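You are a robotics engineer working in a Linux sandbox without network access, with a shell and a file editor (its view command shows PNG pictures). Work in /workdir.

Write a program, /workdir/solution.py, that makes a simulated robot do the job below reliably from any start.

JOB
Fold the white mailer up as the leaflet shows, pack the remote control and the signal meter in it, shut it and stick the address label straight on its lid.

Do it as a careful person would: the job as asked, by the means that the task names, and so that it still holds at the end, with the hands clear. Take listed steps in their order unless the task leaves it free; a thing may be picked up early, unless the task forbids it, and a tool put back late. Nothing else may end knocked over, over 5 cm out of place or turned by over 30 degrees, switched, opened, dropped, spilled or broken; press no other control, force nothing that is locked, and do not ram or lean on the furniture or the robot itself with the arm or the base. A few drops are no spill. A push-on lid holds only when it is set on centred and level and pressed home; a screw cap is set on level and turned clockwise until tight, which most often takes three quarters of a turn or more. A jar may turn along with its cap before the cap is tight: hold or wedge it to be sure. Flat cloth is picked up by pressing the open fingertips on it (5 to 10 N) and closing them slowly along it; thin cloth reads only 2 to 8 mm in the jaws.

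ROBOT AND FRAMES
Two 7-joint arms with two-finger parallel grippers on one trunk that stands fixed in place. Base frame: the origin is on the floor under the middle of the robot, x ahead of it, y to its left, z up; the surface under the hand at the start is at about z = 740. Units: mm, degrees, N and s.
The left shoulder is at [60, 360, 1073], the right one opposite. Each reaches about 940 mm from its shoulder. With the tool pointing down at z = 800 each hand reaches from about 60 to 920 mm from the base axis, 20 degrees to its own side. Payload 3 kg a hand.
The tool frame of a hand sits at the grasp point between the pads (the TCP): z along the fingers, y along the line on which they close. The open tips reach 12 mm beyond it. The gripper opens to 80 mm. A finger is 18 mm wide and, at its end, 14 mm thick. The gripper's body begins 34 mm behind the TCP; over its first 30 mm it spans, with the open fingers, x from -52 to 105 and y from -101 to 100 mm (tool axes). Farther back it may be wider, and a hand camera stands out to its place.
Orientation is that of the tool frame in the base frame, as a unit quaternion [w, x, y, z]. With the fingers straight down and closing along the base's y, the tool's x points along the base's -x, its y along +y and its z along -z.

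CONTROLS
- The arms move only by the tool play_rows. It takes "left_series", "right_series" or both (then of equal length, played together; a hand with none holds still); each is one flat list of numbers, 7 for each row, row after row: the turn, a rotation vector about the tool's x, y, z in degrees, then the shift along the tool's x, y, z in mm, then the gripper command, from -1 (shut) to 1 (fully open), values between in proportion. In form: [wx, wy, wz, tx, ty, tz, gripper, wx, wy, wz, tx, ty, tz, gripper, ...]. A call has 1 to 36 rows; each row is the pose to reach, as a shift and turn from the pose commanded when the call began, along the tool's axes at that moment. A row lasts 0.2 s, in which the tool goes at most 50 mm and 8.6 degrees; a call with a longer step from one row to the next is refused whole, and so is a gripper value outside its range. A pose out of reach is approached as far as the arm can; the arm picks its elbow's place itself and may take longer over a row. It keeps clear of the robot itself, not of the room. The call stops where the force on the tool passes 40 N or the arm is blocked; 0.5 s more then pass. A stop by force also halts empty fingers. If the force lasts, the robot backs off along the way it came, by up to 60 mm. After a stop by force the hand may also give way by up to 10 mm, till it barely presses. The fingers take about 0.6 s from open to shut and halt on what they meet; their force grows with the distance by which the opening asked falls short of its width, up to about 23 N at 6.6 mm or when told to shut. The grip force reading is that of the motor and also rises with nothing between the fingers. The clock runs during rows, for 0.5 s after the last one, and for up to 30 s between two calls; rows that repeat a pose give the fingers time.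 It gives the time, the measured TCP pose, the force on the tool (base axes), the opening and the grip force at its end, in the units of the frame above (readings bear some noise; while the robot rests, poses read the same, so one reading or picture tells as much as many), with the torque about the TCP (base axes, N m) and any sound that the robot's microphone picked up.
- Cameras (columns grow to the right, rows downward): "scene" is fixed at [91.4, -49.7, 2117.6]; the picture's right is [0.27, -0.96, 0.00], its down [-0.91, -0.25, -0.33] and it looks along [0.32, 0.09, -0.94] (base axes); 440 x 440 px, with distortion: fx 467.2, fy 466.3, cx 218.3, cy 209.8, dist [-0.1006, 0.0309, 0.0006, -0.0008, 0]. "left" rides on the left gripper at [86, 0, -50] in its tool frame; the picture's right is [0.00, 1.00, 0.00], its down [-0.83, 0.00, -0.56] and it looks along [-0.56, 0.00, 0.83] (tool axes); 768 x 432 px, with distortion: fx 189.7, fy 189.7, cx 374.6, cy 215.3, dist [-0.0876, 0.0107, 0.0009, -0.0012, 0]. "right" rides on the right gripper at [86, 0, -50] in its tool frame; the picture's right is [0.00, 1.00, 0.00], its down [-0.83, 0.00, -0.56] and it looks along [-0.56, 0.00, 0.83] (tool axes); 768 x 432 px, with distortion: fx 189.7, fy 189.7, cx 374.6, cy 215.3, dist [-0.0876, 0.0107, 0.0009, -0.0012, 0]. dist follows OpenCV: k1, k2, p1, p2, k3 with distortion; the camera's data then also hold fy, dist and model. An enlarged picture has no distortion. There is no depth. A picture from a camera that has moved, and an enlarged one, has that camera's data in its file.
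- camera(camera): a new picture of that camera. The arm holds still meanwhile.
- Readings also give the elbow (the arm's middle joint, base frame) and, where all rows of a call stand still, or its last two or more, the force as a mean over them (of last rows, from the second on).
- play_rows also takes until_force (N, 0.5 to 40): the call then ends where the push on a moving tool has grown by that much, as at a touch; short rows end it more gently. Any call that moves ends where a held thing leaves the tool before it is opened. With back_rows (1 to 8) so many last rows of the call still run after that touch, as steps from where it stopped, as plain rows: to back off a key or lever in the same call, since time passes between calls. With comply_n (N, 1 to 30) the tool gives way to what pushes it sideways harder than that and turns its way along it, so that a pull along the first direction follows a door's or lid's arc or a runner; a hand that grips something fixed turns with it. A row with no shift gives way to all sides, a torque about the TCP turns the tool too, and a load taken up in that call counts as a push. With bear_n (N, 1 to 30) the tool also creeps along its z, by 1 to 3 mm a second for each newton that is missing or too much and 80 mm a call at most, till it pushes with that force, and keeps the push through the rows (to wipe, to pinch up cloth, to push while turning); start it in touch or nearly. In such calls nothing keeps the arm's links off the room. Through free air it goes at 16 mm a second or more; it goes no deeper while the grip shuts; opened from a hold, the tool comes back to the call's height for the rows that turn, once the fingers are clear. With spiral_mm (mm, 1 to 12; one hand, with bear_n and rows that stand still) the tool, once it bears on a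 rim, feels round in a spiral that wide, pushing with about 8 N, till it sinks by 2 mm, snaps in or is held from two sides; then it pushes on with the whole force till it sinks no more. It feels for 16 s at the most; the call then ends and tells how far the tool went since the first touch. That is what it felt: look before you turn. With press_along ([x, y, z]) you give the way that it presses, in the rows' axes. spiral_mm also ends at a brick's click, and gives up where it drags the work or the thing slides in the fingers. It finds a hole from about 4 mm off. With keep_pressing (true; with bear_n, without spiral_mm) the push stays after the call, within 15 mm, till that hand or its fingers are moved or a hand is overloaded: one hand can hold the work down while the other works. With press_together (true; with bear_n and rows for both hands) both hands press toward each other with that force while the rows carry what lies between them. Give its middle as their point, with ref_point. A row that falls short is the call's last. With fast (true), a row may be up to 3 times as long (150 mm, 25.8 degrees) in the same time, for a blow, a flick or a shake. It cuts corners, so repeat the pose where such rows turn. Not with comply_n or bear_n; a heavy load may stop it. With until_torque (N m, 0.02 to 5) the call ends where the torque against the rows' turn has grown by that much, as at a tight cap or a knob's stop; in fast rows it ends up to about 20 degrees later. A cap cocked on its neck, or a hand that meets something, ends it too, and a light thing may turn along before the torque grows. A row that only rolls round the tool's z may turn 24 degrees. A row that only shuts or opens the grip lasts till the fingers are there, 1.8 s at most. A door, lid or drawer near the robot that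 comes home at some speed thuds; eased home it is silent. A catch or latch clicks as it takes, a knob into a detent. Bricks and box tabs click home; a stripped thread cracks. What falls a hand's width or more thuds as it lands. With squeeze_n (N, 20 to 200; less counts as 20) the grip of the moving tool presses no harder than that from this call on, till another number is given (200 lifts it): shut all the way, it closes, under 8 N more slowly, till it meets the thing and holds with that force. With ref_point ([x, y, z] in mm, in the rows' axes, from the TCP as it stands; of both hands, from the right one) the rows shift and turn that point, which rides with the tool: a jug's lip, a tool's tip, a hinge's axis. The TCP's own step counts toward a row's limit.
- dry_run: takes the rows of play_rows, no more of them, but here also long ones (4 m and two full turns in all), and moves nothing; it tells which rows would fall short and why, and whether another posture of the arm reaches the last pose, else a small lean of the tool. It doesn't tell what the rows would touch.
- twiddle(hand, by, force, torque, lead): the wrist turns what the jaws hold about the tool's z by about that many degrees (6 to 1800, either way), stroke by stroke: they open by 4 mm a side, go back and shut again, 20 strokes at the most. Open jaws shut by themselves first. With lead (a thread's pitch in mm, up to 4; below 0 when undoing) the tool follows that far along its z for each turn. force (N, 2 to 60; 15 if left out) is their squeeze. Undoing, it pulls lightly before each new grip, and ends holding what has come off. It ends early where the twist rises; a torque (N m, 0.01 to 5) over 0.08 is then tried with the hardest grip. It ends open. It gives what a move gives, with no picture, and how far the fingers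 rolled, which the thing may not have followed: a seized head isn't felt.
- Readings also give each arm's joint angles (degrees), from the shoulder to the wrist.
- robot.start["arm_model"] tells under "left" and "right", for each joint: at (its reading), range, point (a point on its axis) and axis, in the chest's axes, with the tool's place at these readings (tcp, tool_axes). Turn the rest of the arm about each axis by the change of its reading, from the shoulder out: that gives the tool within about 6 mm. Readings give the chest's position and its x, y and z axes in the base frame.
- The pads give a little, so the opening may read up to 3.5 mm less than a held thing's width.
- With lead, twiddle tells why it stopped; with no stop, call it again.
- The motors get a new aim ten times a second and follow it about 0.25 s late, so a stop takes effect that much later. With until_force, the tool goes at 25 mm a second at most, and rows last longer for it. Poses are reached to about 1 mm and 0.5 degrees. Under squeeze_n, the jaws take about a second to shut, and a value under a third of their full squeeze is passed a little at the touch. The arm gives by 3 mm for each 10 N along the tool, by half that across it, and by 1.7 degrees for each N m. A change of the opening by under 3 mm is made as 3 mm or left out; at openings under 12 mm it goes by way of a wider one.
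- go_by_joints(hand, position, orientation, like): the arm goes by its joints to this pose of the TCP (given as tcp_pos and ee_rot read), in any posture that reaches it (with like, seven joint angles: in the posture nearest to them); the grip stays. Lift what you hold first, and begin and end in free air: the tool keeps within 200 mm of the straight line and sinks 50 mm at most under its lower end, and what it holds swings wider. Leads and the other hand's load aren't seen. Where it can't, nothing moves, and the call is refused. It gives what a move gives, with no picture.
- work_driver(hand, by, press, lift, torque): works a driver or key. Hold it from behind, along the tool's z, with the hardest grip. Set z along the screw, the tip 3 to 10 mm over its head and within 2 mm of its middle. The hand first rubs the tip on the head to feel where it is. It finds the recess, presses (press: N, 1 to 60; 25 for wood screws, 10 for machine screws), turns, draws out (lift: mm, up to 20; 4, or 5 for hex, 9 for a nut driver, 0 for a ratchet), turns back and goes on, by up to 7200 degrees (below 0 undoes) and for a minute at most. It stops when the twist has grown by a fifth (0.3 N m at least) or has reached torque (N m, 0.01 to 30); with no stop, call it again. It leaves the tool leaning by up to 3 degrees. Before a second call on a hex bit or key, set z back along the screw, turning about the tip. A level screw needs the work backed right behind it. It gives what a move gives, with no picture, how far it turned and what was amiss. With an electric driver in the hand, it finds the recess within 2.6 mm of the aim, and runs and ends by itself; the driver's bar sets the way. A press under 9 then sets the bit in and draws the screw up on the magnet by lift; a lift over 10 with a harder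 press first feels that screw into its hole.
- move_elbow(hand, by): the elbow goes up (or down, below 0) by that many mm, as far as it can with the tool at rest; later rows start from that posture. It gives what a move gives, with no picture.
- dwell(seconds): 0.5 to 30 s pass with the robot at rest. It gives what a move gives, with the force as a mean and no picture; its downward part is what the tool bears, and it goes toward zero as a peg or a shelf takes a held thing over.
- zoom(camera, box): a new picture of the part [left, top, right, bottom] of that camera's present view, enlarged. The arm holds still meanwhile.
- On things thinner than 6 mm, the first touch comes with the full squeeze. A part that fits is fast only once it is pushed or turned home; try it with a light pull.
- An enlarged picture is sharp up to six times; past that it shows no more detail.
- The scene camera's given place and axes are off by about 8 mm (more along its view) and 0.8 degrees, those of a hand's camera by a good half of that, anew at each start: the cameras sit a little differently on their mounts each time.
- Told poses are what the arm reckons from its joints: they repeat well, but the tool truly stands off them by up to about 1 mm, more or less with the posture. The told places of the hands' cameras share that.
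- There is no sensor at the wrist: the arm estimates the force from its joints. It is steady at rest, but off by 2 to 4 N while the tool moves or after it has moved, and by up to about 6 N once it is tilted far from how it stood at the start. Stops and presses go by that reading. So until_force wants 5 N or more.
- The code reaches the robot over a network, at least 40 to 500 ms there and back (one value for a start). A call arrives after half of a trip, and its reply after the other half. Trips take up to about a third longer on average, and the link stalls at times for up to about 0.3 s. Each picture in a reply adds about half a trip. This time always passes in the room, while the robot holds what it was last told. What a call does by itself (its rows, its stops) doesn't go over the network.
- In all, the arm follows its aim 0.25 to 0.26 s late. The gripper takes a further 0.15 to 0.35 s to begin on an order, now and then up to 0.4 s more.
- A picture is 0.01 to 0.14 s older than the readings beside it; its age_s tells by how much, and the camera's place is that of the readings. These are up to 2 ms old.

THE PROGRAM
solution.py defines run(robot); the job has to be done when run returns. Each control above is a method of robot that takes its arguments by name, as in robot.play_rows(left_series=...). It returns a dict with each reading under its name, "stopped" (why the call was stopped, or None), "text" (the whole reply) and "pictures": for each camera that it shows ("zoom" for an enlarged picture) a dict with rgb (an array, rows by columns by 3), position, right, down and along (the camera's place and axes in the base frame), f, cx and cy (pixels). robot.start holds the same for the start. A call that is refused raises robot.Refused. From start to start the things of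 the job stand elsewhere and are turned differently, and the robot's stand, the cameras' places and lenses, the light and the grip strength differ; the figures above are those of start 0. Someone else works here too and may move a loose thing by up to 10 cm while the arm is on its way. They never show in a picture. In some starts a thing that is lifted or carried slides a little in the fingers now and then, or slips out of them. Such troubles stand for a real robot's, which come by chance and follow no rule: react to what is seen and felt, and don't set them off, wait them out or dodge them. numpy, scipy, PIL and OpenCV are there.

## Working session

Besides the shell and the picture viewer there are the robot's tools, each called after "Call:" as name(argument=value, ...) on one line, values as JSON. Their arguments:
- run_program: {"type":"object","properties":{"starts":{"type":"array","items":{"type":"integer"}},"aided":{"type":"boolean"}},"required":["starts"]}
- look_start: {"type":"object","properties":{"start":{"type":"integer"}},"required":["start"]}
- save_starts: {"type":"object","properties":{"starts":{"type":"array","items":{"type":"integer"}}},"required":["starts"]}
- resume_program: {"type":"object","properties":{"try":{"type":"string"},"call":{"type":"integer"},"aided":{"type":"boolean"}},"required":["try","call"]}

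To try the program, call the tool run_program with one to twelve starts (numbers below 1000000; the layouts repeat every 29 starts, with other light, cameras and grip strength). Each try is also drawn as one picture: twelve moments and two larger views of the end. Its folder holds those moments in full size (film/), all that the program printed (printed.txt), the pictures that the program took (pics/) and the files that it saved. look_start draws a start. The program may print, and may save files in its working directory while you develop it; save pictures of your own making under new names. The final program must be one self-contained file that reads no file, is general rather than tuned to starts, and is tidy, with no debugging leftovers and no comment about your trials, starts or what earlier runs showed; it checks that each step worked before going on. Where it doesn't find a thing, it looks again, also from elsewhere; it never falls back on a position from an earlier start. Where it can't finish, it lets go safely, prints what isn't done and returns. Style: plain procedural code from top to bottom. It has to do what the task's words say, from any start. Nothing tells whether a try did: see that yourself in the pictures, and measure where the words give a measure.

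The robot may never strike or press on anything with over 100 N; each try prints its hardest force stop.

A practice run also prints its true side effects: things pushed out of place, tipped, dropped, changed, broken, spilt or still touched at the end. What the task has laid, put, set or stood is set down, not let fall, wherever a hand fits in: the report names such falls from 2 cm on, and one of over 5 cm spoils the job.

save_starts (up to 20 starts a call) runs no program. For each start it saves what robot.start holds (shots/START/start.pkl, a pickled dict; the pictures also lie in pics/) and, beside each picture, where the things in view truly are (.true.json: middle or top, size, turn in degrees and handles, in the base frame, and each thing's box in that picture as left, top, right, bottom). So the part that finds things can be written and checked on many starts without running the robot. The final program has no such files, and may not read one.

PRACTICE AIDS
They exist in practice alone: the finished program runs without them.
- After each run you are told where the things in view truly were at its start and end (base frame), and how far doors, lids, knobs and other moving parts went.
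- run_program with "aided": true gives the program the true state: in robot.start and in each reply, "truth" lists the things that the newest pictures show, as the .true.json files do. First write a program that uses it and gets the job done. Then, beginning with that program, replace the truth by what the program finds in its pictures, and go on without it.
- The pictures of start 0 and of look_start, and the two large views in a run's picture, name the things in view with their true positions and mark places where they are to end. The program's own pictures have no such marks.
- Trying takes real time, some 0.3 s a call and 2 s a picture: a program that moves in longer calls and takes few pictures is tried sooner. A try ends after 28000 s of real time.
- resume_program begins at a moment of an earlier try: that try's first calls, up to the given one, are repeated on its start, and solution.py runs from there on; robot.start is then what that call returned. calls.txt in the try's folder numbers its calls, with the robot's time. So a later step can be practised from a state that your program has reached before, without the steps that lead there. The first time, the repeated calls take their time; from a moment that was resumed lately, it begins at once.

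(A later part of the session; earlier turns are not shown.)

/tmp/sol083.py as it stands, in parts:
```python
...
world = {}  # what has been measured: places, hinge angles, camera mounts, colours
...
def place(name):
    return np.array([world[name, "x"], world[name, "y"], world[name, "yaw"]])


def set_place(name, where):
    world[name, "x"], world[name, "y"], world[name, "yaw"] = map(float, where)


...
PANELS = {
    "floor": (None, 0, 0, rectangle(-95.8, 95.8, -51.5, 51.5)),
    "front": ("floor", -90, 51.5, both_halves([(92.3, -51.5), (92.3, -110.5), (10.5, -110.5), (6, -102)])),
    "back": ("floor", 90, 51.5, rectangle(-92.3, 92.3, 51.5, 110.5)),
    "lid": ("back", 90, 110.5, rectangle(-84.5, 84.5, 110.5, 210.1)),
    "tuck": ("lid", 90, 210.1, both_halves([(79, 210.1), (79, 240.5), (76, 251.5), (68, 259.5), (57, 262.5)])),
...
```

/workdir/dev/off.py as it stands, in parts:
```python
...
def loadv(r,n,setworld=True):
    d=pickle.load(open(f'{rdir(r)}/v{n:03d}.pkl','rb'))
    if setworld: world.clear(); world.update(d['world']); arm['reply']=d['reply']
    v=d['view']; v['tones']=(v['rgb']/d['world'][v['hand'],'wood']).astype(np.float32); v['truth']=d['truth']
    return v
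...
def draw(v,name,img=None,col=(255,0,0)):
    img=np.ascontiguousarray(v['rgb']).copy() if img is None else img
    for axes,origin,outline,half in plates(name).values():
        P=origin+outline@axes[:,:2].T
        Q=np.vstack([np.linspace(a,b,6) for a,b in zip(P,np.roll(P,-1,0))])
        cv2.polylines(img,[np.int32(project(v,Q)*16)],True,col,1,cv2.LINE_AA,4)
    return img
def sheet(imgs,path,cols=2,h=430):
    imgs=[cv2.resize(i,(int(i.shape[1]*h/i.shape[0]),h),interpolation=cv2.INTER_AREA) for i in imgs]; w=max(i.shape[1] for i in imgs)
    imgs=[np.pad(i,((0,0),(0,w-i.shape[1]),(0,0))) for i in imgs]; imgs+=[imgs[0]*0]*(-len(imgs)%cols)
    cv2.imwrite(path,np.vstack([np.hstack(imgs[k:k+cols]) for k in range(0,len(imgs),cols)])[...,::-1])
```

```bash
cd /workdir && for s in 1 2 17; do echo "--- $s"; dev/L 083_start$s "step 9" "step 11" 170 | grep -v "travel\|go_b" | head -42; done
```

```text
--- 1
[400] #### step 9 packing the remote
[405] == relocate cpu 0.8 remote moved 3.9 [447.4 392.7 21.8] remote err uv[-2.5 0.2] yaw -0.2 (age 0)
[406] pick_up:1310 | l [-375.9 8 75.1] F[-0.2 -0.6 1.7] w80.0 
[408] == relocate cpu 0.7 remote moved 3.1 [450 392.4 22.3] remote err uv[-4.8 1.5] yaw 0.3 (age 0)
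[409] pick_up:1319 | l [-375.5 11 32.4] F[-1.2 -0.1 0.7] w62.0 
[410] pick_up:1320 | l [-374.9 10.8 6.6] F[0.5 0.9 1] w62.0 
[411] pick_up:1322 | l [-374.8 10.6 6.6] F[0.7 -1.6 6.4] w39.4 remote@[-373 6.8 8]-68
[412] carry:1330 | l [-375 10.8 40.2] F[0 0.7 -0.5] w39.4 remote@[-373 6.8 42]-68
[413] carry:1330 | l [-374.8 10.8 134.8] F[-1.4 0.5 -0.6] w39.4 remote@[-373 6.8 136]-68
[414] carry:1330 | l [0.4 0.3 79.8] F[-0.2 0.2 1.4] w39.4 remote@[4.9 0.6 81]-0t4
[415] pack:1389 | l [-0.4 0.3 19.7] F[-0.4 0.7 -0.3] w39.4 remote@[4.9 0.6 21]-0t4
[416] pack:1393 | l [0 0.1 19.6] F[-0.2 1.2 0] w47.3 remote@[4.9 0.6 11]-0
[417] pack:1394 | l [0.3 -0.3 129.7] F[0 0.3 0.4] w47.3 
[423] == look cpu 0.4 [438.8 17 -90] share 0.98 box err uv[-1 -0.2] yaw 0.0 (age 0) front=92 back=89 lid=-77/-77 tuck=68/65 lw=91/89 lfe=90 lbe=90/89 lo=90/90 lt=81/90 li
[425] == lies_inside cpu 0.1 True
[425] #### step 10 packing the meter
[430] == relocate cpu 0.7 meter moved 7.8 [666.1 295.3 6.7] meter err uv[0.9 0.6] yaw 0.7 (age 0)
[431] pick_up:1310 | l [-278.2 227.9 75.2] F[0.5 -0.2 0.7] w80.0 
[433] == relocate cpu 0.8 meter moved 0.9 [665.9 296 6.4] meter err uv[1.1 -0.1] yaw 0.4 (age 0)
[434] pick_up:1319 | l [-279.1 227.5 32.2] F[0.1 0.3 0.5] w72.0 
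[435] pick_up:1320 | l [-278.9 227.9 6.2] F[-0.2 -0.1 0.3] w72.0 
[436] pick_up:1322 | l [-278.9 227.8 6.1] F[-0.2 -0.2 0.4] w49.3 
[437] carry:1330 | l [-279.1 227.4 40.8] F[-0.5 0.4 0] w49.3 meter@[-279 228.2 43]-84
[438] carry:1330 | l [-279 227.2 135.4] F[-1.5 0.9 -0.1] w49.3 meter@[-279 228.2 138]-84
[439] carry:1330 | l [-0.2 0.2 79.9] F[-0.1 -0.2 1] w49.3 meter@[0 0.2 82]-0t4
[440] pack:1389 | l [0.5 -0.1 27.3] F[-0.1 1.4 3.7] w49.3 box@[1 -0.8 1]-0 meter@[0 0.2 30]-0t4
[441] pack:1393 | l [0.1 0.5 28.6] F[-1.9 -0.9 5.2] w55.0 STOP row 1 (left hand): passed its limit at 40 N meter@[0 1.2 27]-0
[441] TROUBLE a move was stopped: stopped in row 1 (left hand): the force on the tool passed its limit at 40 N (the readings are from after the stop); the commanded pose 
[442] recover:1689 | l [0.3 0.5 29.6] F[-1.8 -0.4 6.1] w74.2 front=82 back=81 lt=80 li=99 rt=80 ri=99 remote@[5 0.2 11]-0
[443] lift_off:216 | l [0.1 0.2 185.9] F[-0.8 0.6 -1.5] w74.6 box@[0 -2.8 158]-0 remote@[5 0.2 167]-0 meter@[-1 0.2 183]-0
[468] TROUBLE the mailer was not found run:1761 fill_box:1732 achieve:1932 achieve:1707 wrapped:1883 look:742
[468] END cpu 31.096017576
--- 2
[337] #### step 9 packing the remote
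[342] == relocate cpu 0.7 remote moved 9.3 [548.3 488 55.3] remote err uv[-0.7 -0.9] yaw -0.7 (age 0)
[343] pick_up:1310 | l [-461.9 99.4 75.6] F[0.1 -2.5 1] w80.0 
[345] == relocate cpu 0.8 remote moved 2.2 [549.6 487.2 56.1] remote err uv[-0.6 -2.3] yaw 0.1 (age 0)
[346] pick_up:1319 | l [-461.4 100 31.8] F[-0.2 -0.1 1.5] w62.0 
[347] pick_up:1320 | l [-460.8 100.6 6.3] F[-0.5 0 1.3] w62.0 
[348] pick_up:1322 | l [-460.9 100.5 6.3] F[-0.2 0.7 1] w39.5 remote@[-461.9 100.5 8]145
[349] carry:1330 | l [-461.4 100 40.2] F[0.2 0.5 -1] w39.5 remote@[-461.9 99.5 41]145
[350] carry:1330 | l [-460.8 99.6 135.2] F[-0.9 -1.8 -1.1] w39.5 remote@[-461.9 99.5 137]145
[351] carry:1330 | l [0.2 0.2 80.7] F[0.7 -2 0.1] w39.5 remote@[-0.8 -0.7 82]180t4
[352] pack:1389 | l [0.4 0.1 18.9] F[-0.1 -1.1 1] w39.5 remote@[-0.8 -0.7 20]180t4
[353] pack:1393 | l [0.4 0.1 19.4] F[0.1 -1.5 1.2] w47.5 box@[0.2 -2.7 1]1 remote@[-0.8 -0.7 11]180
[354] pack:1394 | l [-0.7 -0.2 129.7] F[-0.8 0 -0.1] w47.5 
[360] == look cpu 0.4 [455.9 24.4 -88.6] share 0.96 box err uv[-0.4 -0.1] yaw -0.6 (age 0) front=93 back=89 lid=-78/-79 tuck=69/66 lw=92/90 lfe=85 lbe=90/89 lo=90/90 lt=8
[362] == lies_inside cpu 0.1 True
[362] #### step 10 packing the meter
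[367] == relocate cpu 0.7 meter moved 8.6 [677.7 460.5 -16.2] meter err uv[1.4 -0.1] yaw 0.8 (age 0)
[368] pick_up:1310 | l [-430.1 232.7 75.2] F[-0.7 -1.5 1.5] w79.5 
[370] == relocate cpu 0.7 meter moved 2.0 [677.1 460.9 -15] meter err uv[2.1 -0.3] yaw 2.0 (age 0)
[371] pick_up:1319 | l [-430.8 232.6 32.4] F[0.4 -0.7 2.7] w71.5 
[372] pick_up:1320 | l [-430.6 232.1 6] F[-1.5 -0.2 3.4] w71.5 
[373] pick_up:1322 | l [-430.5 232.1 6.1] F[-1.5 0.2 3.4] w49.7 
[374] carry:1330 | l [-430.6 231.7 39.7] F[-0.5 -1.1 -0.1] w49.7 meter@[-429.9 233.8 42]-107
[375] carry:1330 | l [-430.9 231.9 135.3] F[-1 0.2 -2.5] w49.6 meter@[-429.9 233.8 138]-107
[376] carry:1330 | l [-0.3 0.1 80.1] F[-2.2 -0.1 -0.2] w49.6 meter@[1.4 0 83]179t4
[377] pack:1389 | l [0.2 0 29.1] F[-0.9 -1.7 1.3] w49.6 STOP row 16 (left hand): changed by as much as was asked; the co meter@[2.4 -1 32]179t4
[378] pack:1393 | l [0.2 -0 29.1] F[-0.1 -0.1 1.3] w56.6 box@[-0.6 -2.9 1]-0 remote@[-1.6 -0.9 11]180 meter@[2.4 -3 27]180
[379] pack:1394 | l [-0.2 -0.1 139.2] F[-1.4 -2.3 0] w56.6 
[385] == look cpu 0.4 [452.5 24.9 -88.7] share 0.95 box err uv[0.1 -0.5] yaw 0.3 (age 0) front=92 back=89 lid=-79/-79 tuck=69/66 lw=92/90 lfe=86 lbe=90/89 lo=90/90 lt=83/
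[387] == lies_inside cpu 0.1 True
[387] == choose_label_grip cpu 1.6 ('right', (36, 0, -1))
[387] #### step 11 turning the box
--- 17
[348] #### step 9 packing the remote
[353] == relocate cpu 0.7 remote moved 7.7 [545.4 282.6 -1.7] remote err uv[2.6 -0.5] yaw 0.3 (age 0)
[354] pick_up:1310 | l [-260.9 118.4 74.5] F[-0.7 -0.5 2.1] w80.1 
[356] == relocate cpu 0.8 remote moved 3.2 [542.9 281.5 -2.1] remote err uv[5.1 0.7] yaw -0.1 (age 0)
[357] pick_up:1319 | l [-260.7 116.3 32] F[-0.9 -1.1 0.2] w62.1 
[358] pick_up:1320 | l [-260.8 116.5 6] F[-0.3 -1.5 2.8] w62.1 
[359] pick_up:1322 | l [-260.6 116.4 6.1] F[-0.4 -1.6 3] w39.6 
[360] carry:1330 | l [-260.1 116.3 39.7] F[-1.5 -0.7 -1.3] w39.6 remote@[-259.9 121.4 41]-92
[361] carry:1330 | l [-259.9 116 134.7] F[-0.8 -0.1 -0.8] w39.6 remote@[-259.9 121.4 136]-92
[362] carry:1330 | l [0.2 -0.9 80] F[-1.3 -2.5 0.9] w39.6 remote@[5.5 -1 81]180t4
[363] pack:1389 | l [0.3 -0 19.5] F[-0.8 -0.6 2.3] w39.6 remote@[4.5 0 21]180t4
[364] pack:1393 | l [0.4 -0.1 19.6] F[-1.1 -0.7 2.9] w47.4 box@[0.4 -3 1]1 remote@[4.5 -1 11]-179
[365] pack:1394 | l [0.1 -0.3 130] F[-0.8 -1.9 -1.7] w47.4 
[371] == look cpu 0.4 [425.9 20.6 -89.5] share 0.98 box err uv[-0.6 0.9] yaw -0.5 (age 0) front=92 back=89 lid=-78/-78 tuck=69/65 lw=92/90 lfe=90 lbe=90/89 lo=90/90 lt=81
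[373] == lies_inside cpu 0.1 True
[373] #### step 10 packing the meter
[378] == relocate cpu 0.8 meter moved 6.4 [493 427.1 16.9] meter err uv[2 -0.5] yaw -0.1 (age 0)
[379] pick_up:1310 | l [-405.5 70.3 75.2] F[-1 -0.1 2.3] w79.5 
[381] == relocate cpu 0.7 meter moved 2.2 [494.8 426.1 17.1] meter err uv[3.4 -1.9] yaw 0.1 (age 0)
[382] pick_up:1319 | l [-404.3 72.6 32.1] F[-0.4 -1.4 2.4] w71.4 
[383] pick_up:1320 | l [-404.8 72.5 5.9] F[0.3 -0.4 3] w71.4 
[384] pick_up:1322 | l [-404.8 72.6 5.9] F[0.1 -0.1 3] w49.5 meter@[-403.7 69.9 9]106
[385] carry:1330 | l [-404.4 72.4 40.2] F[-1.8 -0.5 -1.5] w49.5 meter@[-403.8 68.9 43]106
[386] carry:1330 | l [-404.5 72.6 135] F[-1.2 -1.2 -1.8] w49.5 meter@[-403.7 69.9 138]106
[388] carry:1330 | l [0.5 0.6 79.8] F[-1.3 -0.6 0.3] w49.5 meter@[2.6 0.1 83]-180t4
[389] pack:1389 | l [0.5 -0.1 28] F[-0.4 -0.8 2.8] w49.5 STOP row 16 (left hand): changed by as much as was asked; the co meter@[2.6 0.1 31]-180t4
[390] pack:1393 | l [0.5 -0.4 28.6] F[-0.2 -2.2 2.6] w57.3 box@[0.6 -3.9 1]0 remote@[4.6 -1 11]-180 meter@[2.6 -2.9 27]-180
[391] pack:1394 | l [0 0.1 138.3] F[-0.9 -1.8 -0.4] w57.6 
[397] == look cpu 0.4 [422.9 21.2 -89.5] share 0.98 box err uv[-1.1 0.9] yaw -0.5 (age 0) front=91 back=89 lid=-78/-78 tuck=68/65 lw=92/90 lfe=90 lbe=90/89 lo=90/90 lt=81
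[399] == lies_inside cpu 0.1 True
[399] == choose_label_grip cpu 1.9 ('right', (36, 0, 1))
[399] #### step 11 turning the box
```

```bash
cd /workdir && ls runs/083_start17/v4*.pkl && cat > /tmp/v.py <<'E'
exec(open('/workdir/dev/off.py').read())
vs=[loadv('083_start17',n) for n in (459,460)]
T=vs[1]['truth']; t=T['white mailer']; print(t)
print({k:round(world[k]) for k in PANELS}, place('box'))
set_place('box',(*t['centre'][:2],t['yaw']))
for k in PANELS: world[k]=90.0
sheet([v['rgb'] for v in vs]+[draw(v,'box') for v in vs],'/tmp/a.png',2,480)
E
python /tmp/v.py
```

```text
runs/083_start17/v413.pkl
runs/083_start17/v414.pkl
runs/083_start17/v418.pkl
runs/083_start17/v419.pkl
runs/083_start17/v441.pkl
runs/083_start17/v442.pkl
runs/083_start17/v459.pkl
runs/083_start17/v460.pkl
runs/083_start17/v477.pkl
runs/083_start17/v478.pkl
runs/083_start17/v495.pkl
runs/083_start17/v496.pkl
{'name': 'white mailer', 'centre': [462.0, 14.0, 741.0], 'size': [191.0, 103.0, 3.0], 'yaw': -1.0, 'tilt': 0, 'foot_top_z': [740.0, 743.0], 'n': 460}
{'floor': 0, 'front': 93, 'back': 90, 'lid': 90, 'tuck': 90, 'left wing': 95, 'left front ear': 90, 'left back ear': 90, 'left outer': 90, 'left top': 79, 'left inner': 90, 'right wing': 92, 'right front ear': 89, 'right back ear': 90, 'right outer': 89, 'right top': 86, 'right inner': 90} [463.7  15.3  -0.8]
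```

View /tmp/a.png

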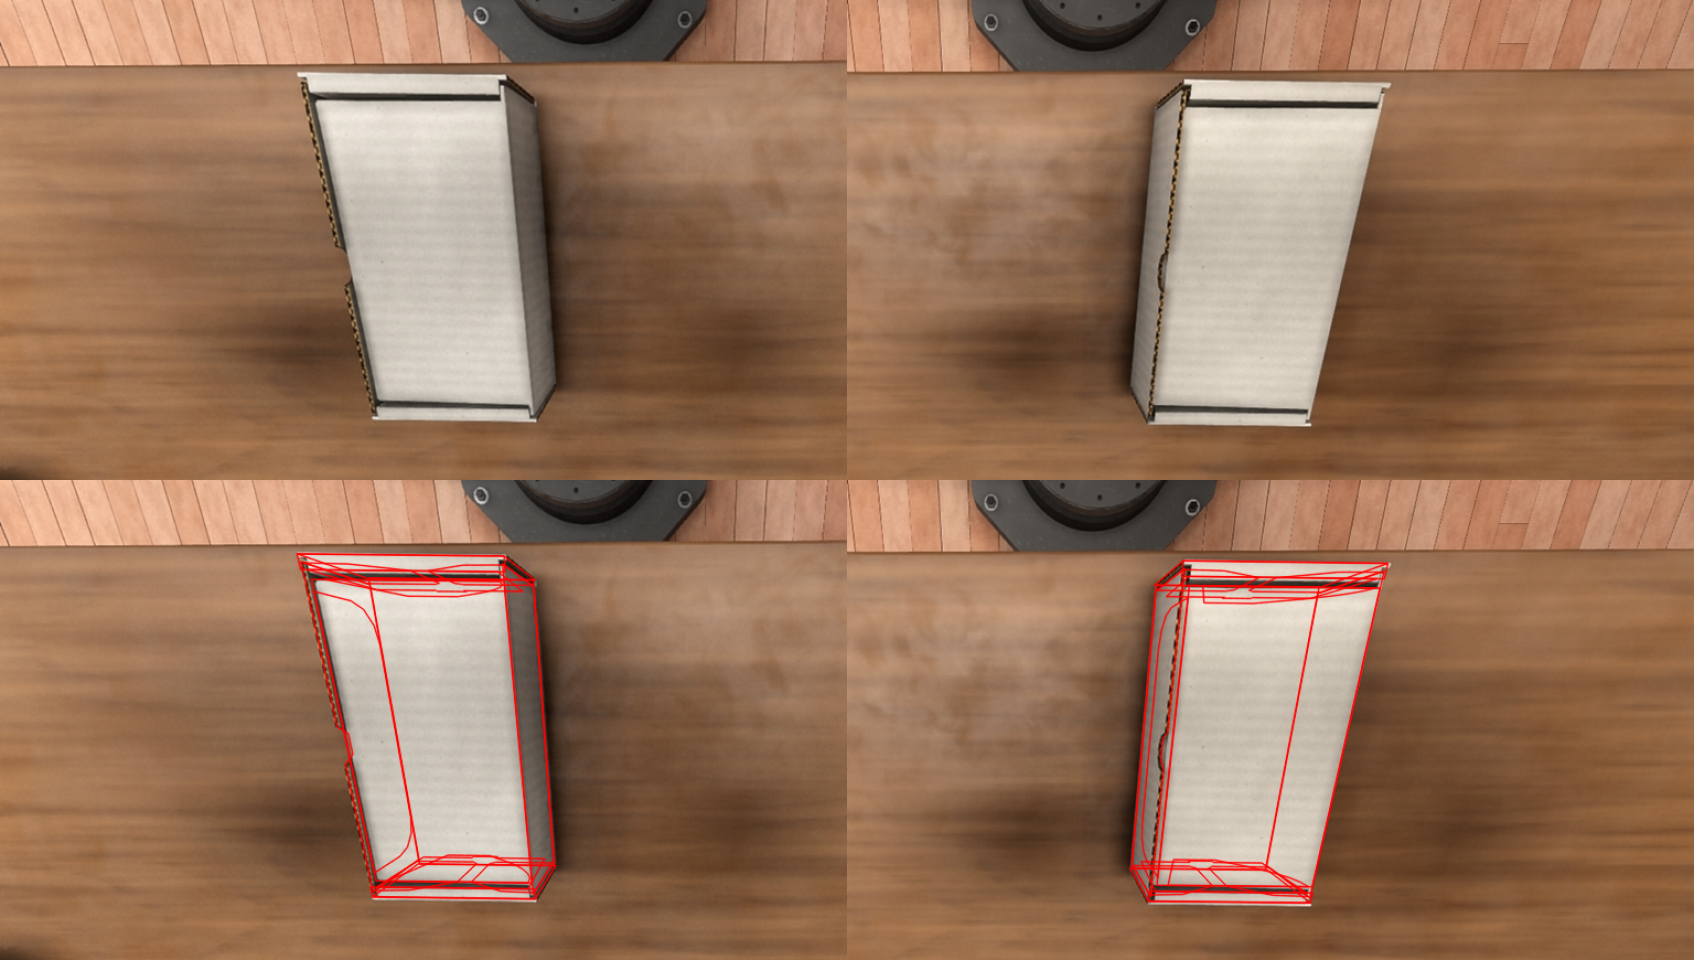

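```bash
cd /workdir && for s in 2 1; do dev/L 083_start$s "step 1 " "step 2" 170 | grep -v "go_b\|slide_bl" | sed -n '/hold_down/,$p' | grep -v "hold_down\|feel_t"| head -42; done
```

```text
[25] bear:211 | l [-16.4 30.2 6.8] F[-2 -8.4 27.6] w79.9 
[26] bear:211 | l [-16.5 30.2 6.8] F[0.7 0.8 27.2] w79.9 
[31] pry_up:1101 | r [16.8 -126 4.4] F[-2.5 -0.8 0.2] w0.0 
[32] edge_on:188 | r [16.9 -123.9 4.8] F[-2.4 -0.2 -0.2] w0.0 
[33] edge_on:188 | r [16.7 -123.6 4.8] F[-1.9 -1.1 -0.1] w0.0 
[34] edge_on:188 | r [16.8 -123.5 4.9] F[-1.7 -4.3 0.4] w0.0 
[35] edge_on:188 | r [16.8 -123.4 4.9] F[-0.3 -6.2 1.3] w0.0 
[36] edge_on:188 | r [16.8 -123.3 4.9] F[-0.3 -6.3 1.3] w0.0 
[37] edge_on:188 | r [16.8 -123.2 4.9] F[-0.9 -8.6 1.8] w0.0 
[38] edge_on:188 | r [16.6 -122.9 5.1] F[0.6 -10.5 2.6] w0.0 
[39] pry_up:1104 | r [16.8 -98.3 46.1] F[-2.1 -0.4 -1] w0.0 front=8
[40] pry_up:1105 | r [16 -129.6 5.5] F[-1.4 -0.5 -0.9] w0.0 
[41] lift_off:216 | l [-16.8 26.1 15] F[-0.8 0.2 -0.7] w80.0 box@[-0.9 -2.5 1]1
[45] bear:211 | l [-16.4 125.6 6.6] F[-3 -7.1 27.7] w80.0 
[46] bear:211 | l [-16.4 125.7 6.6] F[0.4 0.3 27.3] w80.0 
[47] sweep_over:1119 | r [15.9 -114 36] F[-0.7 -3 -1] w16.5 STOP row 11 (left hand): passed its limit at 41 N front=21 back=6 box@[-1.6 12.5 7]1t6
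[47] TROUBLE a move was stopped: stopped in row 11 (left hand): the force on the tool passed its limit at 41 N (the readings are from after the stop); the commanded pose 
[48] recover:1689 | r [15.4 -114.2 36] F[-1.3 -3.9 -1.1] w40.0 front=24 box@[-3.3 23.6 6]1t5
[49] lift_off:216 | r [15.5 -113.8 189.4] F[-0.2 0.8 -1.3] w40.5 front=16 back=-0 box@[-2.3 22.5 2]1
[50] recover:1689 | l [-17.8 127.7 7.1] F[-1.6 -0.6 5.4] w80.0 
[51] lift_off:216 | l [-17.9 127 189] F[-1.5 -0.2 0.5] w80.0 
[56] == look cpu 0.4 [548.7 142.1 -87.7] share 0.96 box err uv[-0.1 -0.3] yaw 0.3 (age 0) front=15
[72] == look cpu 0.3 [469.7 24.8 -88.2] share 0.95 box err uv[0.2 -0.3] yaw -0.2 (age 0) front=14
[83] bear:211 | l [-16.4 125.3 6.6] F[-5 -8.6 28.7] w79.9 
[84] bear:211 | l [-16.5 125.3 6.7] F[0.5 0.5 27.6] w79.9 
[85] sweep_over:1119 | r [15.9 -70.6 32.8] F[-0.3 -8 6.4] w78.7 front=139 lfe=-3 rfe=-3
[86] edge_on:188 | r [15.9 -69.5 31.3] F[-1.7 -7.2 8.1] w78.9 front=141 lfe=-8 rfe=-8
[87] edge_on:188 | r [16 -68.4 30.4] F[-2.2 -7.3 8.9] w78.8 front=143 lfe=-12 rfe=-12
[88] edge_on:188 | r [16.2 -67.3 28.6] F[-2.6 -7.9 10.9] w78.7 front=145 lfe=-16 rfe=-16
[89] edge_on:188 | r [16 -66.3 27.3] F[-2.3 -10.2 11.6] w78.3 front=146 lfe=-20 rfe=-20
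[90] dwel sweep_over:1121 | l [-16.5 125.4 6.7] F[0.6 1.3 27.2] w79.9 | r [16.1 -65.5 26] F[-2.9 -8.2 9.1] w78.7 front=149 lfe=-30 rfe=-30
[91] sweep_over:1122 | r [16.5 -133.3 93.4] F[-1.6 1.1 0.8] w80.0 front=88 lfe=-13 rfe=-13
[92] lift_off:216 | l [-17.7 121 14.4] F[-1.3 -0.3 -1.6] w79.9 box@[-0.3 -2.7 2]0
[98] == look cpu 0.4 [466.4 25.2 -88] share 0.94 box err uv[-0.2 -0.5] yaw -0.0 (age 0) front=91 lfe=-12 rfe=-12
[98] #### step 2 creasing the tuck flap
[41] bear:211 | r [16.5 30.3 6.5] F[2.2 -8 27.7] w79.4 
[42] bear:211 | r [16.6 30.3 6.5] F[-0.4 2.9 28.3] w79.4 
[47] pry_up:1101 | l [-17.1 -125.8 4.8] F[0.3 1.9 -0.9] w0.0 
[48] edge_on:188 | l [-16.8 -124.1 5.1] F[-0.4 0.5 0] w0.0 
[49] edge_on:188 | l [-16.7 -123.8 5.1] F[-1 -1.8 -0.4] w0.0 
[50] edge_on:188 | l [-16.4 -123.2 5] F[-2.2 -5.3 0.1] w0.0 
[51] edge_on:188 | l [-16.4 -123.1 5.1] F[-3 -8.1 0.4] w0.0 
[52] pry_up:1104 | l [-16.5 -102.8 48.5] F[-1.3 -7 2.1] w0.0 front=48
[53] pry_up:1105 | l [-16.7 -129.8 5.7] F[-1 0.7 0.6] w0.0 front=20
[54] lift_off:216 | r [16.9 26.4 15.2] F[-0.1 -1.1 -1.7] w79.4 box@[2.1 -2.3 2]-1
[58] bear:211 | r [16.4 125 6.5] F[1.9 -9.3 27.6] w79.4 
[59] bear:211 | r [16.4 124.9 6.5] F[-0.8 1.8 26.6] w79.4 
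[60] sweep_over:1119 | l [-15.9 -72.2 32.1] F[-2.2 -12 6.9] w78.4 front=140 lfe=-6 rfe=-6
[61] edge_on:188 | l [-15.9 -71.1 30.3] F[-2.6 -11.7 9] w78.5 front=142 lfe=-10 rfe=-10
[62] edge_on:188 | l [-15.7 -70.2 29.2] F[-1.7 -10.7 9.9] w78.6 front=144 lfe=-15 rfe=-15
[63] edge_on:188 | l [-15.8 -68.9 27.3] F[-2.5 -12 12] w78.2 front=146 lfe=-19 rfe=-19
[64] edge_on:188 | l [-15.8 -68 25.5] F[-1.9 -13.6 13.7] w78.2 front=148 lfe=-23 rfe=-23
[65] dwel sweep_over:1121 | l [-16 -66.8 24.2] F[-0.8 -9.2 9.1] w78.8 | r [16.5 125 6.5] F[-0.6 2 28.4] w79.4 front=152 lfe=-42 rfe=-42
[66] sweep_over:1122 | l [-16.6 -132.8 92.5] F[-0.1 1.5 0.1] w80.0 front=90 lfe=-19 rfe=-19
[67] lift_off:216 | r [16.5 121.1 13.9] F[0.4 -1.9 -1.3] w79.4 box@[2.1 -4.3 2]-1
[73] == look cpu 0.4 [384.4 -27.6 -90.6] share 0.89 box err uv[-0.4 0.4] yaw 0.4 (age 0) front=92 rfe=-18
[73] #### step 2 creasing the tuck flap
```

```bash
cd /workdir && for s in 1 2 6 17; do dev/L 083_start$s "step 1 " "step 4" 170 | grep "pry_up:110[145]" | sed 's/pry_up://'; done
```

```text
[47] 1101 | l [-17.1 -125.8 4.8] F[0.3 1.9 -0.9] w0.0 
[52] 1104 | l [-16.5 -102.8 48.5] F[-1.3 -7 2.1] w0.0 front=48
[53] 1105 | l [-16.7 -129.8 5.7] F[-1 0.7 0.6] w0.0 front=20
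[101] 1101 | r [16.2 277.9 5.4] F[0.5 -0.5 -1.6] w0.0 
[107] 1104 | r [16.7 253.3 43.2] F[-0.6 0.4 -0.9] w0.0 
[108] 1105 | r [15.9 281.1 6] F[-0.5 -1.3 -0.5] w0.0 
[135] 1101 | r [16.5 277.9 5.4] F[-0.2 -1.5 -0.9] w0.0 
[140] 1104 | r [17 257.2 44.5] F[-0.7 5 -0.4] w0.0 tuck=48
[141] 1105 | r [16.4 281.5 6] F[0.1 -0.9 -0.2] w0.0 tuck=20
[163] 1101 | l [-147.9 170.2 1] F[0.2 -0.9 1] w0.0 | r [148.4 170.5 1.1] F[0.4 -2.5 0.1] w0.0 
[168] 1104 | l [-128.9 170.6 38.8] F[-7.8 -0.6 7.3] w0.0 | r [129 170.2 39.3] F[8.8 -2.3 7.4] w0.0 lw=50 rw=51
[169] 1105 | l [-151.7 170 2.2] F[0.2 0.9 1.6] w0.0 | r [151.9 169.7 2.8] F[-0.3 -1.5 0.8] w0.0 lw=21 rw=22
[31] 1101 | r [16.8 -126 4.4] F[-2.5 -0.8 0.2] w0.0 
[39] 1104 | r [16.8 -98.3 46.1] F[-2.1 -0.4 -1] w0.0 front=8
[40] 1105 | r [16 -129.6 5.5] F[-1.4 -0.5 -0.9] w0.0 
[111] 1101 | r [16.3 277.7 4.7] F[-0.8 0.7 -2.6] w0.0 
[116] 1104 | r [17.6 256.4 44.5] F[-1.6 5.6 1.3] w0.0 tuck=49
[117] 1105 | r [16.3 281.2 5.5] F[-1.5 0.7 -1.9] w0.0 tuck=21
[139] 1101 | l [-148.2 170 1.8] F[-0.9 -0.9 1.9] w0.0 | r [147.7 170.3 1.8] F[-2.3 -1.7 0.5] w0.0 
[144] 1104 | l [-128.7 170.3 40.1] F[-9.3 -1.8 5.1] w0.0 | r [129.2 170.5 39] F[5.3 -3.3 4.3] w0.0 lw=50 rw=51
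[145] 1105 | l [-152 170 3.1] F[-0.5 -0.2 1.7] w0.0 | r [151.6 170.3 1.9] F[-1.1 -1 -0.6] w0.0 lw=21 rw=22
[66] 1101 | r [16.5 -125.6 4.6] F[-3 1 0.6] w0.0 
[71] 1104 | r [16.4 -102.5 48.4] F[0.6 -9.1 1.8] w0.0 front=49
[72] 1105 | r [16.1 -129.5 5.9] F[-2.3 -1.8 1.1] w0.0 front=20
[120] 1101 | r [16.6 277.7 4.9] F[-0.8 -2 -1.7] w0.0 
[126] 1104 | r [16.6 253.8 42.7] F[-2 -1.3 -0.3] w0.0 
[127] 1105 | r [16.3 281.8 5.6] F[-1.4 -1.8 1.5] w0.0 
[154] 1101 | r [16.2 277 5.1] F[-4.2 -2.5 0.9] w0.0 
[159] 1104 | r [17.2 257.3 44.3] F[0 6.7 0.6] w0.0 tuck=49
[160] 1105 | r [16.6 281.6 6.2] F[-0.7 -1.6 1.8] w0.0 tuck=20
[182] 1101 | l [-147.9 169.8 1] F[-1.3 -1.2 -1.6] w0.0 | r [148.3 170.3 1.5] F[-0.8 -2.3 0.6] w0.0 
[187] 1104 | l [-129.3 170.6 39.1] F[-8 -3.7 5.2] w0.0 | r [129 170.8 39.1] F[5.4 -2 8] w0.0 lw=50 rw=50
[188] 1105 | l [-152 170.1 2.7] F[-2.7 -0.8 0.7] w0.0 | r [152 170.5 2.5] F[-2.2 -0.7 0.1] w0.0 lw=21 rw=21
[47] 1101 | r [16.3 -125.9 3.3] F[0.3 -0.7 0.8] w0.0 
[53] 1104 | r [16.3 -102.8 46.7] F[1.3 -10.6 2.7] w0.0 front=48
[54] 1105 | r [16.6 -129.6 4.3] F[-0.8 0.1 0.5] w0.0 front=20
[87] 1101 | r [16.7 277.5 4.7] F[-1.8 0.2 0.6] w0.0 
[94] 1104 | r [16.3 252.8 42] F[-0.1 0.8 -1.6] w0.0 
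[95] 1105 | r [16.2 281.8 5.6] F[0.1 -0.8 1.6] w0.0 
[122] 1101 | r [16.5 278 3.9] F[-0.5 -0.1 -0.5] w0.0 
[127] 1104 | r [16.9 256.5 43.4] F[-0 7.3 -0.1] w0.0 tuck=50
[128] 1105 | r [16.8 281.2 5.4] F[1.2 -1 1.1] w0.0 tuck=21
[150] 1101 | l [-147.6 170.2 1.3] F[-2.4 -0.1 0.4] w0.0 | r [148.4 170.4 1] F[1.6 -1.1 0.6] w0.0 
[156] 1104 | l [-129 170.6 38.9] F[-9.3 -3.3 6] w0.0 | r [129.4 171 38.6] F[10.1 -1 5.4] w0.0 lw=50 rw=50
[157] 1105 | l [-151.9 170.4 2.1] F[-1.1 -1 1.1] w0.0 | r [152.2 170.7 2] F[-0.6 0.3 1.6] w0.0 lw=21 rw=21
```

```bash
cd /workdir && dev/L 083_start17 "step 2 " "step 3" 170 | grep -v "go_b\|hold_down" | head -52;  dev/L 083_start6 "step 2 " "step 3" 170 | grep -v "go_b\|hold_down" | grep "^\[1[12][0-9]\]" | head -14
```

```text
[74] #### step 2 creasing the tuck flap
[81] bear:211 | l [-16.2 90.6 6.5] F[-3.3 -8.5 29] w79.5 
[82] bear:211 | l [-16.2 90.6 6.5] F[0.9 -4.2 27.5] w79.5 
[83] feel_table:200 | r [16.5 280.9 42.8] F[0.7 -2.1 0.6] w0.0 
[84] feel_table:200 | r [16.6 281 10.1] F[0.3 -0.3 -0.6] w0.0 
[85] feel_table:200 | r [16.6 281.4 3.5] F[0.7 -0.3 2.3] w0.0 
[86] feel_table:204 | r [16.6 280.5 6.7] F[-1.3 -0.8 -1.1] w0.0 
[87] pry_up:1101 | r [16.7 277.5 4.7] F[-1.8 0.2 0.6] w0.0 
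[88] edge_on:188 | r [16.5 275.6 5] F[-0.8 1.3 0.3] w0.0 
[89] edge_on:188 | r [16.5 275.2 5.6] F[-1.6 5.1 -0.4] w0.0 
[90] edge_on:188 | r [16.6 275.1 5.6] F[-1.5 5.6 -0.2] w0.0 
[91] edge_on:188 | r [16.7 274.9 6.1] F[-2.9 7.8 0] w0.0 
[92] edge_on:188 | r [16.7 274.9 6.1] F[-3.2 8.1 0.6] w0.0 
[93] edge_on:188 | r [17.5 274.4 6.2] F[-3.9 9.6 -0.1] w0.0 
[94] pry_up:1104 | r [16.3 252.8 42] F[-0.1 0.8 -1.6] w0.0 
[95] pry_up:1105 | r [16.2 281.8 5.6] F[0.1 -0.8 1.6] w0.0 
[96] sweep_over:1119 | r [16.2 251 40.7] F[0.1 -0.1 1.8] w80.1 
[97] edge_on:188 | r [16.6 249.7 41.2] F[-1.2 0.4 -0.1] w80.1 
[98] edge_on:188 | r [15.9 250 40.4] F[-0.8 0.6 -0.3] w80.1 
[99] edge_on:188 | r [16.9 248.9 40] F[-0.9 1 0.3] w80.1 
[100] edge_on:188 | r [16.8 247.9 39.9] F[0 1.6 0.8] w80.1 
[101] dwel sweep_over:1121 | l [-16 90.3 6.5] F[-0.7 -6.2 27.9] w79.5 | r [16.9 247.9 39.6] F[-0.2 1.6 1.1] w80.1 
[102] sweep_over:1122 | r [16.9 290 92.8] F[0.3 -1 -1.2] w80.1 
[103] lift_off:216 | l [-17.5 88.7 14.9] F[0.1 -0.4 -0.3] w79.8 
[109] == look cpu 0.4 [435.7 18.5 -88.5] share 0.93 box err uv[-0.4 0.7] yaw -0.5 (age 0) front=92 lfe=-15 rfe=-15/-16
[116] bear:211 | l [-15.9 90 6.3] F[-1.8 -8.6 27.3] w79.8 
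[117] bear:211 | l [-15.9 90.1 6.3] F[0.1 -7.5 28.7] w79.8 
[118] feel_table:200 | r [16.2 281 43] F[0.3 0.8 0.7] w0.0 
[119] feel_table:200 | r [16.6 281.2 9.5] F[1.9 0.8 1] w0.0 
[120] feel_table:200 | r [16.7 281.2 3.5] F[1.1 -2.2 5.6] w0.0 
[121] feel_table:204 | r [16.4 280.7 6.1] F[0 0.1 -1] w0.0 
[122] pry_up:1101 | r [16.5 278 3.9] F[-0.5 -0.1 -0.5] w0.0 
[123] edge_on:188 | r [16.5 275.7 4.3] F[0.5 2.4 -1.5] w0.0 
[124] edge_on:188 | r [16.5 275.5 4.3] F[-0.2 5.3 -1.2] w0.0 
[125] edge_on:188 | r [16.7 275.3 4.6] F[-2.2 7.6 -1.9] w0.0 tuck=2
[126] edge_on:188 | r [16.4 275.4 5.1] F[-0.9 9.1 -1.5] w0.0 
[127] pry_up:1104 | r [16.9 256.5 43.4] F[-0 7.3 -0.1] w0.0 tuck=50
[128] pry_up:1105 | r [16.8 281.2 5.4] F[1.2 -1 1.1] w0.0 tuck=21
[129] sweep_over:1119 | r [16.4 252.8 42.4] F[1.2 5 0.4] w78.9 tuck=107
[130] edge_on:188 | r [16.3 252.5 42.2] F[1.2 4.9 0.6] w78.9 
[131] edge_on:188 | r [16.6 251.7 42.2] F[1 4.7 0.1] w78.9 tuck=108
[132] edge_on:188 | r [16.4 251 41.9] F[0.9 4.7 0.9] w79.2 
[133] edge_on:188 | r [16.4 250.3 41.3] F[0.8 4.3 1.2] w79.2 tuck=111
[134] dwel sweep_over:1121 | l [-15.8 90 6.3] F[-0.1 -6.8 28.5] w79.8 | r [16.4 249.9 41.2] F[1 3.9 0.9] w79.2 
[135] sweep_over:1122 | r [16.8 290.9 92.5] F[0.8 0.1 0.3] w80.1 tuck=65
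[136] lift_off:216 | l [-17 89 16.1] F[-1.1 -1.2 0.1] w79.8 box@[-0.6 -0.7 2]0
[142] == look cpu 0.4 [435.2 19.8 -88.6] share 0.94 box err uv[-0.8 0.2] yaw -0.6 (age 0) front=92 tuck=69/65 lfe=-15 rfe=-15/-16
[142] #### step 3 creasing the wings
[114] bear:211 | l [-16.9 89.8 6.4] F[-4.1 -8.8 30.5] w79.9 
[115] bear:211 | l [-16.9 89.8 6.4] F[-1.2 -5.7 29.2] w79.9 
[116] feel_table:200 | r [15.9 281.4 43.1] F[-0.5 -2.4 1.4] w0.0 
[117] feel_table:200 | r [16.4 281.4 10.5] F[-3.2 -1.7 2.1] w0.0 
[118] feel_table:200 | r [16.4 281.5 3.8] F[-1.8 -2.4 5.4] w0.0 
[119] feel_table:204 | r [16.7 281.5 6.3] F[-3.3 -1.1 0.3] w0.0 
[120] pry_up:1101 | r [16.6 277.7 4.9] F[-0.8 -2 -1.7] w0.0 
[121] edge_on:188 | r [16.3 276.3 5.6] F[-2.2 -0.4 -1.2] w0.0 
[122] edge_on:188 | r [16.4 276.1 5.5] F[-2.6 1.1 -0.6] w0.0 
[123] edge_on:188 | r [16.3 275.9 5.5] F[-3.1 3.2 -1.1] w0.0 
[124] edge_on:188 | r [16.7 275.7 5.7] F[-3 5.9 -1.1] w0.0 
[125] edge_on:188 | r [17.2 275.3 6.1] F[-2.2 7.7 0.7] w0.0 
[126] pry_up:1104 | r [16.6 253.8 42.7] F[-2 -1.3 -0.3] w0.0 
[127] pry_up:1105 | r [16.3 281.8 5.6] F[-1.4 -1.8 1.5] w0.0 
```

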